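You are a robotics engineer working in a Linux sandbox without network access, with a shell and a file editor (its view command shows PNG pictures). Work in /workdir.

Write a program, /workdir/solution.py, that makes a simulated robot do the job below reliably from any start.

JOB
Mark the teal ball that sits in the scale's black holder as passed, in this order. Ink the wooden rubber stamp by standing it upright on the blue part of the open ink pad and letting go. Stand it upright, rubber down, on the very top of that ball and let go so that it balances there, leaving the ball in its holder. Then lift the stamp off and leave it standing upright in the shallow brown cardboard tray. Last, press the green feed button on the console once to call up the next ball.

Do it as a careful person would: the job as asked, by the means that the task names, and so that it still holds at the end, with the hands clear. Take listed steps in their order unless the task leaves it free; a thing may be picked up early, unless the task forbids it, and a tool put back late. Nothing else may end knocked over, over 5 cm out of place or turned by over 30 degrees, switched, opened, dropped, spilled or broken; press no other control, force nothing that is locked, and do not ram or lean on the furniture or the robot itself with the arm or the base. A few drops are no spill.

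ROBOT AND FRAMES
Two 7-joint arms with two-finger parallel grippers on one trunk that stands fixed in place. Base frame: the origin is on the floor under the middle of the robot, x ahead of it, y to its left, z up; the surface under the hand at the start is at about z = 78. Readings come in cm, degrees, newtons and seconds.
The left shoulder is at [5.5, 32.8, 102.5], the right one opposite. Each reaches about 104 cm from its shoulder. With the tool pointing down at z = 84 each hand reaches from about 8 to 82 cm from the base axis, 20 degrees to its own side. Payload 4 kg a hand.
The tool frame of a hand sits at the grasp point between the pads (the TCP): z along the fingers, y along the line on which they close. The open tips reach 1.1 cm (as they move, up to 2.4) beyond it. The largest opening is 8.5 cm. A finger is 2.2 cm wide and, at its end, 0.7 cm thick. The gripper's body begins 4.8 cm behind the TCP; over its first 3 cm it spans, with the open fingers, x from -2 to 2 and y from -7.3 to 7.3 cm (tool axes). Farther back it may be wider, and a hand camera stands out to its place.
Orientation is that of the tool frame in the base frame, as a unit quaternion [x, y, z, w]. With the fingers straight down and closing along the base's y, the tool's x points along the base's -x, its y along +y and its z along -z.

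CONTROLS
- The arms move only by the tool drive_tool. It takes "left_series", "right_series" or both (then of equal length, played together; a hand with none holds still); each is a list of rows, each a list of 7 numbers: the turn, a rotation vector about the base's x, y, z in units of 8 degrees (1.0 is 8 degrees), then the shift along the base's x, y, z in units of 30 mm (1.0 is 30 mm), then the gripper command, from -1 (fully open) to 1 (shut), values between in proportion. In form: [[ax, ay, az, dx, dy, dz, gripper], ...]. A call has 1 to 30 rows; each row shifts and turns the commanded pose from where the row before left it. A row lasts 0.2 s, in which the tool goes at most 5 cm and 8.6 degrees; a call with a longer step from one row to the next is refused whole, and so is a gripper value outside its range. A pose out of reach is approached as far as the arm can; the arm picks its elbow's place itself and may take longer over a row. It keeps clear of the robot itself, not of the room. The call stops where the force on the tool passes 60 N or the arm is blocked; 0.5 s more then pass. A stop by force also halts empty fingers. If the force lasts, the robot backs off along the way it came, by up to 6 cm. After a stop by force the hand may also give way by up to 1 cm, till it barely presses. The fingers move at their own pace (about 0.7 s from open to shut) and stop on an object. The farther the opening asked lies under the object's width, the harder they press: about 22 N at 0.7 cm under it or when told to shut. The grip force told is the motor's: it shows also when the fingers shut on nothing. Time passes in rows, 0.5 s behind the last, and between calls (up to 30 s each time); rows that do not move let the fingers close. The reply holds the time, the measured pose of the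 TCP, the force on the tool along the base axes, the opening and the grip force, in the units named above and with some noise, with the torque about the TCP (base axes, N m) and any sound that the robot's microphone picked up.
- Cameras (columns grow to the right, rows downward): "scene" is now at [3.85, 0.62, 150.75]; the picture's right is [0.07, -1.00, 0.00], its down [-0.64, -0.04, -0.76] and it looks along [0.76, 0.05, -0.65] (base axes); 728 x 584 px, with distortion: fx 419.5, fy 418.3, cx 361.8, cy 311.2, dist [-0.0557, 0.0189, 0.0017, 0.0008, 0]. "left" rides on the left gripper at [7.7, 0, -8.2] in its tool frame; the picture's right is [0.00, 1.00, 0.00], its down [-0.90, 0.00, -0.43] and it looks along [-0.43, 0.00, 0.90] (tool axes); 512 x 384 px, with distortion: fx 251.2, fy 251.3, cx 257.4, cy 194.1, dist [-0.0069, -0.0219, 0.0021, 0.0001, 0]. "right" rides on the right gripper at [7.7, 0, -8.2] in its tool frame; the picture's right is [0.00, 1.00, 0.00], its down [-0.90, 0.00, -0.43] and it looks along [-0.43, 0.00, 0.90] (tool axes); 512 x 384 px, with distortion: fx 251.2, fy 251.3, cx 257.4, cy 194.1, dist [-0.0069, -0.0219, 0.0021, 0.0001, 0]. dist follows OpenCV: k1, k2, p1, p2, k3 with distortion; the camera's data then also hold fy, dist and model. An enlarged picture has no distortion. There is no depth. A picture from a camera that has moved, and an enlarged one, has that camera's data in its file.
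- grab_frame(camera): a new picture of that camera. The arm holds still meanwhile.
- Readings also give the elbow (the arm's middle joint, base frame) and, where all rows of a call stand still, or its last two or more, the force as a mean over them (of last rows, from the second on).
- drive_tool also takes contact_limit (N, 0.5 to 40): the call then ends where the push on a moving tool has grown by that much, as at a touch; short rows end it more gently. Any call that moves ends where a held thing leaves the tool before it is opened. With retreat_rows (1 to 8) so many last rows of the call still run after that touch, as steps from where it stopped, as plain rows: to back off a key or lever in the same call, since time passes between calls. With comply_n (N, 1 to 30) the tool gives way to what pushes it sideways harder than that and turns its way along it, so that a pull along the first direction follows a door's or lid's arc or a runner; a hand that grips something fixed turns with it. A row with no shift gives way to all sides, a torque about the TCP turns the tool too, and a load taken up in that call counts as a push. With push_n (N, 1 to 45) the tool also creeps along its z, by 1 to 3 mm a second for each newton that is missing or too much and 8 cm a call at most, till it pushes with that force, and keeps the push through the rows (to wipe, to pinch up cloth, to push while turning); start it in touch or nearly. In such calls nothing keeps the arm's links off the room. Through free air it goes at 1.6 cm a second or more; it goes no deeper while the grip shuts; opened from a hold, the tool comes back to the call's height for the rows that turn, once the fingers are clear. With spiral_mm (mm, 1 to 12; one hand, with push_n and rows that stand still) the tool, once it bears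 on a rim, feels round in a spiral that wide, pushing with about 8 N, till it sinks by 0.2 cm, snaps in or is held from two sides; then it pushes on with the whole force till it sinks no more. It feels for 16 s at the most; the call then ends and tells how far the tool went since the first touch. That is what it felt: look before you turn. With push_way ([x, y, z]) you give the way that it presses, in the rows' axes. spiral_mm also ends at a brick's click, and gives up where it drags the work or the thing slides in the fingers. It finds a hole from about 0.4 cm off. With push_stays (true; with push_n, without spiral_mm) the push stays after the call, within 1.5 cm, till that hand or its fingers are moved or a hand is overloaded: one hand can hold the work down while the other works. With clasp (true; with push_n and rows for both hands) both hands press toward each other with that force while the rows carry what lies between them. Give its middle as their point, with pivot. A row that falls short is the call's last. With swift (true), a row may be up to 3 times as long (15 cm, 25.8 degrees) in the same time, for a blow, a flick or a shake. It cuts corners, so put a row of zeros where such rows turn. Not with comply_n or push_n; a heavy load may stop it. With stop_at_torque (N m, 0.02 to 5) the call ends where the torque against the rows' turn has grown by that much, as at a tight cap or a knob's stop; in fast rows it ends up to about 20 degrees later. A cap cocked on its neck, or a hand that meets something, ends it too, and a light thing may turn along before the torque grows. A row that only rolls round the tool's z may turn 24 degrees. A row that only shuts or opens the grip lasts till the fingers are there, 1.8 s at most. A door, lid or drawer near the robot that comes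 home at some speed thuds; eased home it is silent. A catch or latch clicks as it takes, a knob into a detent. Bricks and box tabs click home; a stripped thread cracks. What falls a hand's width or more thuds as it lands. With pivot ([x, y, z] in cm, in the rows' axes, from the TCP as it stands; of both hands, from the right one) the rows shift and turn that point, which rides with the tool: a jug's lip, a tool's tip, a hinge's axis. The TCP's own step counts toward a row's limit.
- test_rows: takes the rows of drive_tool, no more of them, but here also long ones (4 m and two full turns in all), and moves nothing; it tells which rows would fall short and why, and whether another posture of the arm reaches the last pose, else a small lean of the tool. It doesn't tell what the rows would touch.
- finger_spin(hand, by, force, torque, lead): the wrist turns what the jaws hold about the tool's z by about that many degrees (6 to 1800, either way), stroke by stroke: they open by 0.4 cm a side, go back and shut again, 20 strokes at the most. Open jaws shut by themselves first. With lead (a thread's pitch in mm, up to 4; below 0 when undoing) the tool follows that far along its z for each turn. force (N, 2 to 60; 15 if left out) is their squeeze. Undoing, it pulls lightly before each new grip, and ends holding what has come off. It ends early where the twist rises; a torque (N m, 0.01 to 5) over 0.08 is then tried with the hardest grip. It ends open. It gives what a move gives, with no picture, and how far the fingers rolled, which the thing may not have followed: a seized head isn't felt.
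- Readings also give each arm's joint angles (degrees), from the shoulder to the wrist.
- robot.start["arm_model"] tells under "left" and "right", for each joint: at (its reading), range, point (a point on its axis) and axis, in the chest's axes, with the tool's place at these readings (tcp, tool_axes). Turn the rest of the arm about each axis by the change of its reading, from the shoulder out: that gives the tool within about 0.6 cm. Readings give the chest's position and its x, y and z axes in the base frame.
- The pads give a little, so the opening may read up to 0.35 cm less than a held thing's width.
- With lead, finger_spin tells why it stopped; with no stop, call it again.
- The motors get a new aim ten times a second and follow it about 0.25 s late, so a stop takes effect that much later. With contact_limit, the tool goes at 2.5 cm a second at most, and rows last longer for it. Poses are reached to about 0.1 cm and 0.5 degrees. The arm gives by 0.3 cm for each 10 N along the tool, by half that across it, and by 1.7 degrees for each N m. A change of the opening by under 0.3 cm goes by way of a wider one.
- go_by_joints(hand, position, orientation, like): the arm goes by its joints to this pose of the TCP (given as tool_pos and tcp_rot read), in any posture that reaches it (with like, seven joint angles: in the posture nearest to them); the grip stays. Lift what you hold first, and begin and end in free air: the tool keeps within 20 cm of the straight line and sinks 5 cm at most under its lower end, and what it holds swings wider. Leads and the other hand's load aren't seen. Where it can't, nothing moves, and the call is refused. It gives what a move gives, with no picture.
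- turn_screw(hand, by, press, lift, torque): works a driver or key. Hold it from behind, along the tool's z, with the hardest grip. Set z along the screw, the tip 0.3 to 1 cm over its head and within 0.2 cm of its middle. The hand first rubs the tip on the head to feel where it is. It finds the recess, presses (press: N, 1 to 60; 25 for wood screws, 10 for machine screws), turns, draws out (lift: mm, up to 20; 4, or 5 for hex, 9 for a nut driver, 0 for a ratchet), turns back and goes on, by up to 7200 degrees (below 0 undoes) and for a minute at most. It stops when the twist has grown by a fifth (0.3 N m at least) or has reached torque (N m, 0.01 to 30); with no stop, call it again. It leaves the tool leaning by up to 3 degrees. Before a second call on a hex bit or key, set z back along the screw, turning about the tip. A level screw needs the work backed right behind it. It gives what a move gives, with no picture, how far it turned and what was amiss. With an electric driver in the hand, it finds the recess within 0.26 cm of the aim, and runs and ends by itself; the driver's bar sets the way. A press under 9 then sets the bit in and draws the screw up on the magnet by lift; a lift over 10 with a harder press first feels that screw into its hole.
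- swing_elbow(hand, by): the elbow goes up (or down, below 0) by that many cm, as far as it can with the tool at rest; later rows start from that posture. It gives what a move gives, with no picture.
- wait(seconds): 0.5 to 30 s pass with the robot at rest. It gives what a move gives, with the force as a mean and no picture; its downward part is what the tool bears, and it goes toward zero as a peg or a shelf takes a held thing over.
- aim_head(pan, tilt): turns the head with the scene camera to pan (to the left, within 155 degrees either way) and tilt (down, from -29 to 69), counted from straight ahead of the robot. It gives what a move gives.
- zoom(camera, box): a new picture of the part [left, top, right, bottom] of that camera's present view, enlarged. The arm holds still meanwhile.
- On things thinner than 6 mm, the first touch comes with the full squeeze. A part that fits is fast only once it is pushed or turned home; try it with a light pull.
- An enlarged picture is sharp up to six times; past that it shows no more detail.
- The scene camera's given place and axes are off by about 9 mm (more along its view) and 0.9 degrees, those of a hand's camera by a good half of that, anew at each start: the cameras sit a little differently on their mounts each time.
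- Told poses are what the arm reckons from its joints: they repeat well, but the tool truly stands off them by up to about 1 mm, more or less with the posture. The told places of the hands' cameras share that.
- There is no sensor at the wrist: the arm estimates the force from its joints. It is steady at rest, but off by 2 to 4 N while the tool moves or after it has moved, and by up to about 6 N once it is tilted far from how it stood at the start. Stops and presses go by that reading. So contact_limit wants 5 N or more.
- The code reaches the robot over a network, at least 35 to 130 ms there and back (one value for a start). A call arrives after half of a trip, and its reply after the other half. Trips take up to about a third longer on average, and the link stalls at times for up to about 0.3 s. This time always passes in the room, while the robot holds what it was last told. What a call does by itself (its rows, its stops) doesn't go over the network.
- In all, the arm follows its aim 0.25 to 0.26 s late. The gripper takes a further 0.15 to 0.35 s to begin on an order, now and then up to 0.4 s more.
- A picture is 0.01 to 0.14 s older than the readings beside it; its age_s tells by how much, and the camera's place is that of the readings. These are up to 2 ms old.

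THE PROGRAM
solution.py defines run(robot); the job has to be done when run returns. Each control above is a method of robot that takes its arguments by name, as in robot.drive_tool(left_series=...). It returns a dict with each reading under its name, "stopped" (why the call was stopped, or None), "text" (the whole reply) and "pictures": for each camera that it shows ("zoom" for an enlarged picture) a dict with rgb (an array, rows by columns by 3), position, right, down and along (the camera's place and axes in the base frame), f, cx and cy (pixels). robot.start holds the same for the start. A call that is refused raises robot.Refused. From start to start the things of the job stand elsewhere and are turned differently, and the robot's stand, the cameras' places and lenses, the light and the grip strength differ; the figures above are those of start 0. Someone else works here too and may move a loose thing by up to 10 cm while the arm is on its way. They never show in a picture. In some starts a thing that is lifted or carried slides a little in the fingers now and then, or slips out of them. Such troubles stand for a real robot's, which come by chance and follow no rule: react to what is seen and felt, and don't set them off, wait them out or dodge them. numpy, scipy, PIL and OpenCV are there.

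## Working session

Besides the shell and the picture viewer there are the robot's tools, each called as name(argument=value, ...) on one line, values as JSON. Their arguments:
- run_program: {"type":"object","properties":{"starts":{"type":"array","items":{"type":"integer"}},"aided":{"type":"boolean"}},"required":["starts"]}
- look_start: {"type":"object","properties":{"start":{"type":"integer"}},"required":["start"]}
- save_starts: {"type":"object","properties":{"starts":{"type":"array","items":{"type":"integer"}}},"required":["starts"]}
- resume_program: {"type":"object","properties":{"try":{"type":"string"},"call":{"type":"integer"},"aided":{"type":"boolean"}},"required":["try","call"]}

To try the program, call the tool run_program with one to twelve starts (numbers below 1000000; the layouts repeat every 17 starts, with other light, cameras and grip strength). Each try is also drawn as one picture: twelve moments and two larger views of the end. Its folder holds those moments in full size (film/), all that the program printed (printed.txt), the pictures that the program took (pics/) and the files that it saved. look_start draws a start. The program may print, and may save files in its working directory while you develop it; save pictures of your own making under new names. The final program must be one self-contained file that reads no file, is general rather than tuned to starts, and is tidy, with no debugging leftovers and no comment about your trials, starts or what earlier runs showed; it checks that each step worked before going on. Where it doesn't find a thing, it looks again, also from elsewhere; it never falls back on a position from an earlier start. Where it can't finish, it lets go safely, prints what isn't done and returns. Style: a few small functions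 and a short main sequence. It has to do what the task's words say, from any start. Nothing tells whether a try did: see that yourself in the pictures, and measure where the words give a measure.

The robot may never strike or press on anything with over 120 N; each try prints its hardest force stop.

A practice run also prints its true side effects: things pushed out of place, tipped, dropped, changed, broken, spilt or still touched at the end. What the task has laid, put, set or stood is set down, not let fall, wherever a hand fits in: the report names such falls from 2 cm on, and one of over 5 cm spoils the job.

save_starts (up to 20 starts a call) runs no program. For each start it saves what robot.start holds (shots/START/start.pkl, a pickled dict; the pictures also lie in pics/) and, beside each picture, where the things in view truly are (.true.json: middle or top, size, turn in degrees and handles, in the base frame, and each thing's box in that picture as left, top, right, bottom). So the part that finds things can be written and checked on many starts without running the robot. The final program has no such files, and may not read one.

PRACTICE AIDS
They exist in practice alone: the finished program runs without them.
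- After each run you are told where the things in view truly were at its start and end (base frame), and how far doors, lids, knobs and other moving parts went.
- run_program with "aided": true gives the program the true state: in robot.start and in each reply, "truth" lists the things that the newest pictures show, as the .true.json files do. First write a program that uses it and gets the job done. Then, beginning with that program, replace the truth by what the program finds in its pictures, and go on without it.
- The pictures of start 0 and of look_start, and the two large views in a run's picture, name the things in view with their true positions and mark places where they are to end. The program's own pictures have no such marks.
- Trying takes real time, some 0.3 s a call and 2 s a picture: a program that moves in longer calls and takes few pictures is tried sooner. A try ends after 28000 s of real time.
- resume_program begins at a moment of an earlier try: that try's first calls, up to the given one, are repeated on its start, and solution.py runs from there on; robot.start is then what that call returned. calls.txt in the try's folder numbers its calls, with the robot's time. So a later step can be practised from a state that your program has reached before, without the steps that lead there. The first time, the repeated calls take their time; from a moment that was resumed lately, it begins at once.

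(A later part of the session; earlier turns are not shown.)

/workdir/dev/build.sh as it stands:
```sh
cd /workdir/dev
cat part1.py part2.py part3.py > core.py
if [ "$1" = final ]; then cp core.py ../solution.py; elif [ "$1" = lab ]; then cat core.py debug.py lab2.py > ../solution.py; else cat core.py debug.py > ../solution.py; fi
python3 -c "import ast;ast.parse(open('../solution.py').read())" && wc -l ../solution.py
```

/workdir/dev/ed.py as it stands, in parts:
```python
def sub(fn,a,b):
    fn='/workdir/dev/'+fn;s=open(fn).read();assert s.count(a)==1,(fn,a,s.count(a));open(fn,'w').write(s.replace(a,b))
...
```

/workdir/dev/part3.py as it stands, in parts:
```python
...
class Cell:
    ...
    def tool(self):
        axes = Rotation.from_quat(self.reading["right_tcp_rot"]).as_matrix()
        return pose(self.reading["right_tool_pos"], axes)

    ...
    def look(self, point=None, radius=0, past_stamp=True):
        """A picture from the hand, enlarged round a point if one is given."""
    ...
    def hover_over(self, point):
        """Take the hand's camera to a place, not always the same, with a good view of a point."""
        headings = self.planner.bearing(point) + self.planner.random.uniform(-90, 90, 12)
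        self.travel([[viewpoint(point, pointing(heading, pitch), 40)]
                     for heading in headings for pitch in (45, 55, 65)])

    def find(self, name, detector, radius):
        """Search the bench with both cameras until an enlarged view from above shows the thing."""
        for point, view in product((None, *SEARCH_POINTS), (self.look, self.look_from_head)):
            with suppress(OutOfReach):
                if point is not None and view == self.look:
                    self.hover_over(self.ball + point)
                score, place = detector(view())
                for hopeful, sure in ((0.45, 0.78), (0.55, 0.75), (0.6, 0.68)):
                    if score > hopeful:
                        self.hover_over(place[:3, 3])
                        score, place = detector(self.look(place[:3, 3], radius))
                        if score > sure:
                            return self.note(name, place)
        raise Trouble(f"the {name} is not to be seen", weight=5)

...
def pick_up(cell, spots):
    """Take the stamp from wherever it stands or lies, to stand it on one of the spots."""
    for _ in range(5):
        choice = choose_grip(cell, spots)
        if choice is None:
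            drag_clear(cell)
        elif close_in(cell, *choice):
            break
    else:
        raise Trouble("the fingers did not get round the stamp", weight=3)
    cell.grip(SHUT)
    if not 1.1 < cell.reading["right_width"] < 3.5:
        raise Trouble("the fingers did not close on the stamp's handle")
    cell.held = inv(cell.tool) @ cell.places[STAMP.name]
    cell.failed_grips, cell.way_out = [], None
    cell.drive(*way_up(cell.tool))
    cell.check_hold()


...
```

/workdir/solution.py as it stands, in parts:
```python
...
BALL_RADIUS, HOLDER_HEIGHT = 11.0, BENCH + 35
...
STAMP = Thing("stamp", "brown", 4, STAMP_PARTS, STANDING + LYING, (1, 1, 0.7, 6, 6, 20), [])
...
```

```bash
cd /workdir; cat dev/part2.py; cat dev/ed.py; cat dev/verify.py
```

```text
# ------------------------------------------------------------------- planning

def spin(axis, angles):
    """Turns about one axis, for an array of angles of any shape."""
    return turn(axis, np.reshape(angles, (-1, 1))).reshape(np.shape(angles) + (3, 3))


def link_axes(joints):
    """The axes of the arm's seven links, for any number of postures."""
    angles = np.moveaxis(joints * (1, 1, -1, 1, -1, 1, -1), -1, 0)
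    return list(accumulate(map(spin, "zyzyzyz", angles), np.matmul))


class Planner:
    """The right arm's kinematics, and postures and routes that keep it clear of the room."""

    def __init__(self, start):
        model = start["arm_model"]["right"]
        points = np.array(model["point"] + [model["tcp"]]) + start["chest position"]
        axes = link_axes(np.array(model["at"]))
        self.shoulder = np.r_[points[0, :2], points[1, 2]]
        links = np.diff([self.shoulder, *points[[2, 3, 5, 7]]], axis=0)
        self.links = [link @ axes[i] for i, link in zip((1, 2, 3, 6), links)]
        self.limits = np.array(model["range"]).T
        self.ball = None
        self.places = {}                # where the things were last seen, by name
        self.random = np.random.default_rng(0)

    def bearing(self, point):
        return np.degrees(np.arctan2(*(point - self.shoulder)[1::-1]))

    def forward(self, joints):
        """Elbow, wrist, tool position and tool axes."""
        axes = link_axes(joints)
        elbow = self.shoulder + axes[1] @ self.links[0] + axes[2] @ self.links[1]
        wrist = elbow + axes[3] @ self.links[2]
        return elbow, wrist, wrist + axes[6] @ self.links[3], axes[6] * (-1, -1, 1)

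    def postures(self, tools):
        """Joint angles for tool poses: three places of the elbow, two flips of the wrist."""
        hand = tools[..., :3, :3] * (-1, -1, 1)
        reach = tools[..., :3, 3] - hand @ self.links[3] - self.shoulder
        bends, found = np.arange(180.0, -1, -1), []
        for swivel in (-30, 0, 30):
            arm = self.links[1] + spin("y", bends) @ self.links[2]
            arm = self.links[0] + arm @ spin("z", swivel)
            x, y, z, bend = (np.interp(norm(reach, axis=-1), norm(arm, axis=1), values)
                             for values in (*arm.T, bends))
            out = np.sqrt(np.maximum((reach[..., :2] ** 2).sum(axis=-1) - y ** 2, 0))
            first = np.degrees(np.arctan2(reach[..., 1], reach[..., 0]) - np.arctan2(y, out))
            second = np.degrees(np.arctan2(out, reach[..., 2]) - np.arctan2(x, z))
            joints = np.stack([first, second, swivel + 0 * bend, bend * (out > 0), x, x, x], -1)
            rest = link_axes(joints)[3].swapaxes(-1, -2) @ hand
            joints[..., 4] = -np.degrees(np.arctan2(rest[..., 1, 2], rest[..., 0, 2]))
            joints[..., 5] = np.degrees(np.arccos(np.clip(rest[..., 2, 2], -1, 1)))
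            joints[..., 6] = -np.degrees(np.arctan2(rest[..., 2, 1], -rest[..., 2, 0]))
            found += [joints, joints * (1, 1, 1, 1, 1, -1, 1) + (0, 0, 0, 0, 180, 0, 180)]
        return (np.array(found) + 180) % 360 - 180

    def supports(self, points):
        """How far points lie from each thing that the stamp may rest on."""
        found = [points[..., 2] - BENCH, norm(points - self.ball, axis=-1) - BALL_RADIUS]
        for thing in (PAD, TRAY):
            if self.places.get(thing.name) is not None:
                local = apply(inv(self.places[thing.name]), points)
                found.append(np.min([box_distance(local, *b) for b in thing.bulk], axis=0))
        return found

    def distances(self, points):
        """How far points lie from each obstacle, of which the bench is the first."""
        fixed = [box_distance(points, *corners) for corners in (*ROBOT, *(STATION + self.ball))]
        return np.stack(self.supports(points) + fixed, axis=-1)

    def grounded(self, stamp, eye):
        """A stamp's pose, drawn along the line of sight until it is out of what it rests on."""
        way, points = eye - stamp[:3, 3], np.vstack([np.zeros(3), *STAMP.parts])
        for _ in range(3):
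            depth = -np.min(self.supports(apply(stamp, points)))
            stamp = shifted(stamp, max(depth, 0) * way / norm(way))
        return stamp

    def gaps(self, joints, spheres=HAND):
        """The arm's distance from each obstacle."""
        elbow, wrist, tcp, axes = (a[..., None, :] for a in self.forward(joints))
        centres = np.concatenate([
            self.shoulder + np.array([[0.5], [0.75], [1.0]]) * (elbow - self.shoulder),
            elbow + np.array([[0.25], [0.5], [0.75]]) * (wrist - elbow),
            tcp + spheres[:, :3] @ axes[..., 0, :].swapaxes(-1, -2)], axis=-2)
        radii = np.r_[5.2, 5.2, 7.5, 5, 4.8, 4.8, spheres[:, 3]]
        return (self.distances(centres) - radii[:, None]).min(axis=-2)

    def judge(self, ways):
        """For each way, a row of tool poses, the postures it can begin in and their costs."""
        joints = self.postures(np.array(ways)).swapaxes(0, 1)
        slack = np.concatenate([joints - self.limits[0], self.limits[1] - joints,
                                abs(joints[..., [3, 5]]) - 12], axis=-1).min(axis=2) / 4
        good = (slack.min(axis=-1) > 0.7) & (np.ptp(joints, axis=2).max(axis=-1) < 90)
        room = np.c_[self.gaps(joints[good]).min(axis=1), slack[good]]
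        costs = np.full(good.shape, np.inf)
        costs[good] = np.where(room < 0.7, np.inf, np.maximum(7 - room, 0) ** 2).sum(axis=-1)
        return joints[:, :, 0], costs

    def route(self, start, goal, load):
        """Postures from start to goal that stay clear, if any; a load goes the shortest way."""
        spheres = HAND if load is None else np.vstack([HAND, (*load, 2)])
        shares = np.linspace(0, 1, 31)[:, None]
        straight = start + shares * (goal - start)
        bulge = np.minimum(1, np.minimum(shares, 1 - shares) * 3)
        first, last = self.gaps(straight[[0, -1]], spheres) - 0.3
        enough = np.r_[13 if load is None else 3, np.full(len(first) - 1, 4 if load is None else 3)]
        wanted = np.minimum(np.minimum(first + 15 * shares, last + 15 * (1 - shares)), enough)
        detours = np.zeros((1, 7))
        for spread in (30, 30, 20, 20, 10, 10, 5, 5, 2, 0):
            routes = np.clip(straight + detours[:, None] * bulge, *self.limits)
            gaps = self.gaps(routes, spheres)
            costs = np.maximum(wanted - gaps, 0).max(axis=-1).sum(axis=-1)
            costs += norm(detours, axis=1) / 10
            if load is not None:
                legs = np.diff(self.forward(routes)[2], axis=1)
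                costs += (norm(legs, axis=2).sum(axis=1) - norm(legs.sum(axis=1), axis=1)) / 3
            best = costs.argmin()
            if costs[best] < 0.5:
                break
            steps = self.random.normal(size=(120, 7)) * (self.random.random((120, 7)) < 0.5)
            steps *= self.random.random((120, 1))
            detours = detours[best] + spread * np.vstack([np.zeros(7), steps])
        if (gaps[best] < np.minimum(wanted - 1.5, wanted / 2)).any():
            return []
        return routes[best, [10, 20, 30] if norm(detours[best]) > 2 else [30]]

    def refuges(self):
        """Ways to stand the stamp where there is most room, and to lay it ready for raising."""
        points = box(range(-27, -16, 2), range(4, 31, 2), (0,)) + (*self.ball[:2], BENCH)
        point = points[self.distances(points)[:, 1:].min(axis=1).argmax()]
        lying = [shifted(side, (point - apply(side, 3 * UP)) * (1, 1, 0))
                 for rest in LYING for side in spots_on(rest, (0, 180))]
        raising = [pose(apply(side, 6.5 * UP) + UP, pointing(heading_of(side) + 180, 58, 180))
                   for side in lying]
        costs = self.judge([way_in(tool) for tool in raising])[1].min(axis=1)
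        return spots_on(pose(point)), [lying[i] for i in np.flatnonzero(costs <= costs.min() + 60)]


def spots_on(base, angles=range(0, 360, 15)):
    return [base @ pose(rotation=turn("z", angle)) for angle in angles]


def effort(postures, others):
    """A cost for going from one posture to another."""
    return abs(postures - others).max(axis=-1) / 8


def entry(tool, distance=10):
    """Where the tool stands before it closes in on a pose, and after it has left it."""
    way = tool[:3, 2] - UP
    return shifted(tool, -distance * way / norm(way))


def way_in(tool):
    return [entry(tool), entry(tool, 5), tool]


def way_down(tool):
    """The way of a hand that sets the stamp down and draws back; on the ball, from beside it."""
    return way_up(tool)[::-1] + [tool, entry(tool)]


def way_up(tool):
    """The way of a hand that has taken the stamp: up, and from the ball also to the side."""
    if tool[2, 3] < HOLDER_HEIGHT:
        return [shifted(tool, 4.5 * UP)]
    return [shifted(tool, 1.5 * UP), shifted(tool, 1.5 * UP + BESIDE_BALL)]


def viewpoint(point, axes, distance):
    """The tool pose from which the hand's camera sees a point above the fingers."""
    return pose(point - axes @ (np.array([7.7, 0, -8.2]) + distance * SIGHT_LINE), axes)


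def grips_on(stamp):
    """Tool poses that can take the stamp, each with the opening to close in with."""
    if tilt(stamp) < 45:
        return [(stamp @ pose(KNOB_HEIGHT * UP, pointing(heading, pitch)), OPEN)
                for heading in range(0, 360, 15) for pitch in (20, 27, 45, 60, 75, 90)]
    downward = np.degrees(np.arctan2(-stamp[2, 1], -stamp[2, 0]))
    grips = []
    for (height, skew, lean, opening), roll in product(LYING_HOLDS, (0, 180)):
        tool = stamp @ pose(height * UP, turn("ZX", (downward, skew)) @ pointing(0, lean, roll))
        # Hold back far enough for the fingertips to stay off whatever the stamp lies on.
        back = 2.25 - (1.25 - 1.1 * abs(tool[2, 0])) / max(-tool[2, 2], 0.1)
        if back < 1.7:
            grips.append((tool @ pose(-back * UP), opening))
    return grips
def sub(fn,a,b):
    fn='/workdir/dev/'+fn;s=open(fn).read();assert s.count(a)==1,(fn,a,s.count(a));open(fn,'w').write(s.replace(a,b))
def between(fn,a,b,new):
    fn='/workdir/dev/'+fn;s=open(fn).read();assert s.count(a)==1,(a,s.count(a));i=s.index(a);j=s.index(b,i+1) if b else len(s);open(fn,'w').write(s[:i]+new+s[j:])
import sys,glob,re,cv2,numpy as np
def shots(run):
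    calls=[l.split() for l in open(run+'/calls.txt') if l[0].isdigit()]
    pics=[f for f in sorted(glob.glob(run+'/pics/*.png')) if '/000_' not in f]
    k=0;out=[];prev=None
    for c in calls:
        if c[3] in('zoom','grab_frame'):
            if prev=='wait': out.append(pics[k])
            k+=1
        prev=c[3]
    assert k==len(pics),(run,k,len(pics))
    return out,pics[-1]
rows=[]
for run in sorted(sum([glob.glob('../runs/'+g) for g in sys.argv[2:]],[])):
    s,last=shots(run); print(run,len(s))
    ims=[]
    for f in s[-3:]+[last]:
        im=cv2.resize(cv2.imread(f),(200,150),interpolation=cv2.INTER_AREA);ims.append(im)
    cv2.putText(ims[0],run.split('start')[1],(3,16),0,.6,(0,255,255),2)
    rows.append(np.hstack(ims))
if len(rows)%2: rows.append(rows[0]*0)
h=len(rows)//2
cv2.imwrite(sys.argv[1],np.hstack([np.vstack(rows[:h]),np.vstack(rows[h:])]))
```

```bash
cd /workdir/dev; cp part3.py old/part3_021.py; python3 - <<'E'
from ed import *
sub('part3.py','''                        self.hover_over(place[:3, 3])
                        score, place = detector(self.look(place[:3, 3], radius))
                        if score > sure:
''','''                        aim = place[:3, 3]
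                        self.hover_over(aim)
                        score, place = detector(self.look(aim, radius))
                        if score > sure and norm(place[:3, 3] - aim) < 0.75 * radius:
''')
sub('part3.py','''    if not 1.1 < cell.reading["right_width"] < 3.5:
        raise''','''    if not 1.1 < cell.reading["right_width"] < 3.5:
        if cell.tool[2, 3] < HOLDER_HEIGHT:     # on the bench, it can be searched for afresh
            cell.places[STAMP.name] = None
        raise''')
E
sh build.sh final; awk 'length>100' ../solution.py; diff old/final_021.py ../solution.py; python3 -m pyflakes ../solution.py 2>/dev/null; cp ../solution.py old/final_023.py
```

```text
1146 ../solution.py
824,826c824,827
<                         self.hover_over(place[:3, 3])
<                         score, place = detector(self.look(place[:3, 3], radius))
<                         if score > sure:
---
>                         aim = place[:3, 3]
>                         self.hover_over(aim)
>                         score, place = detector(self.look(aim, radius))
>                         if score > sure and norm(place[:3, 3] - aim) < 0.75 * radius:
982a984,985
>         if cell.tool[2, 3] < HOLDER_HEIGHT:     # on the bench, it can be searched for afresh
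>             cell.places[STAMP.name] = None
```

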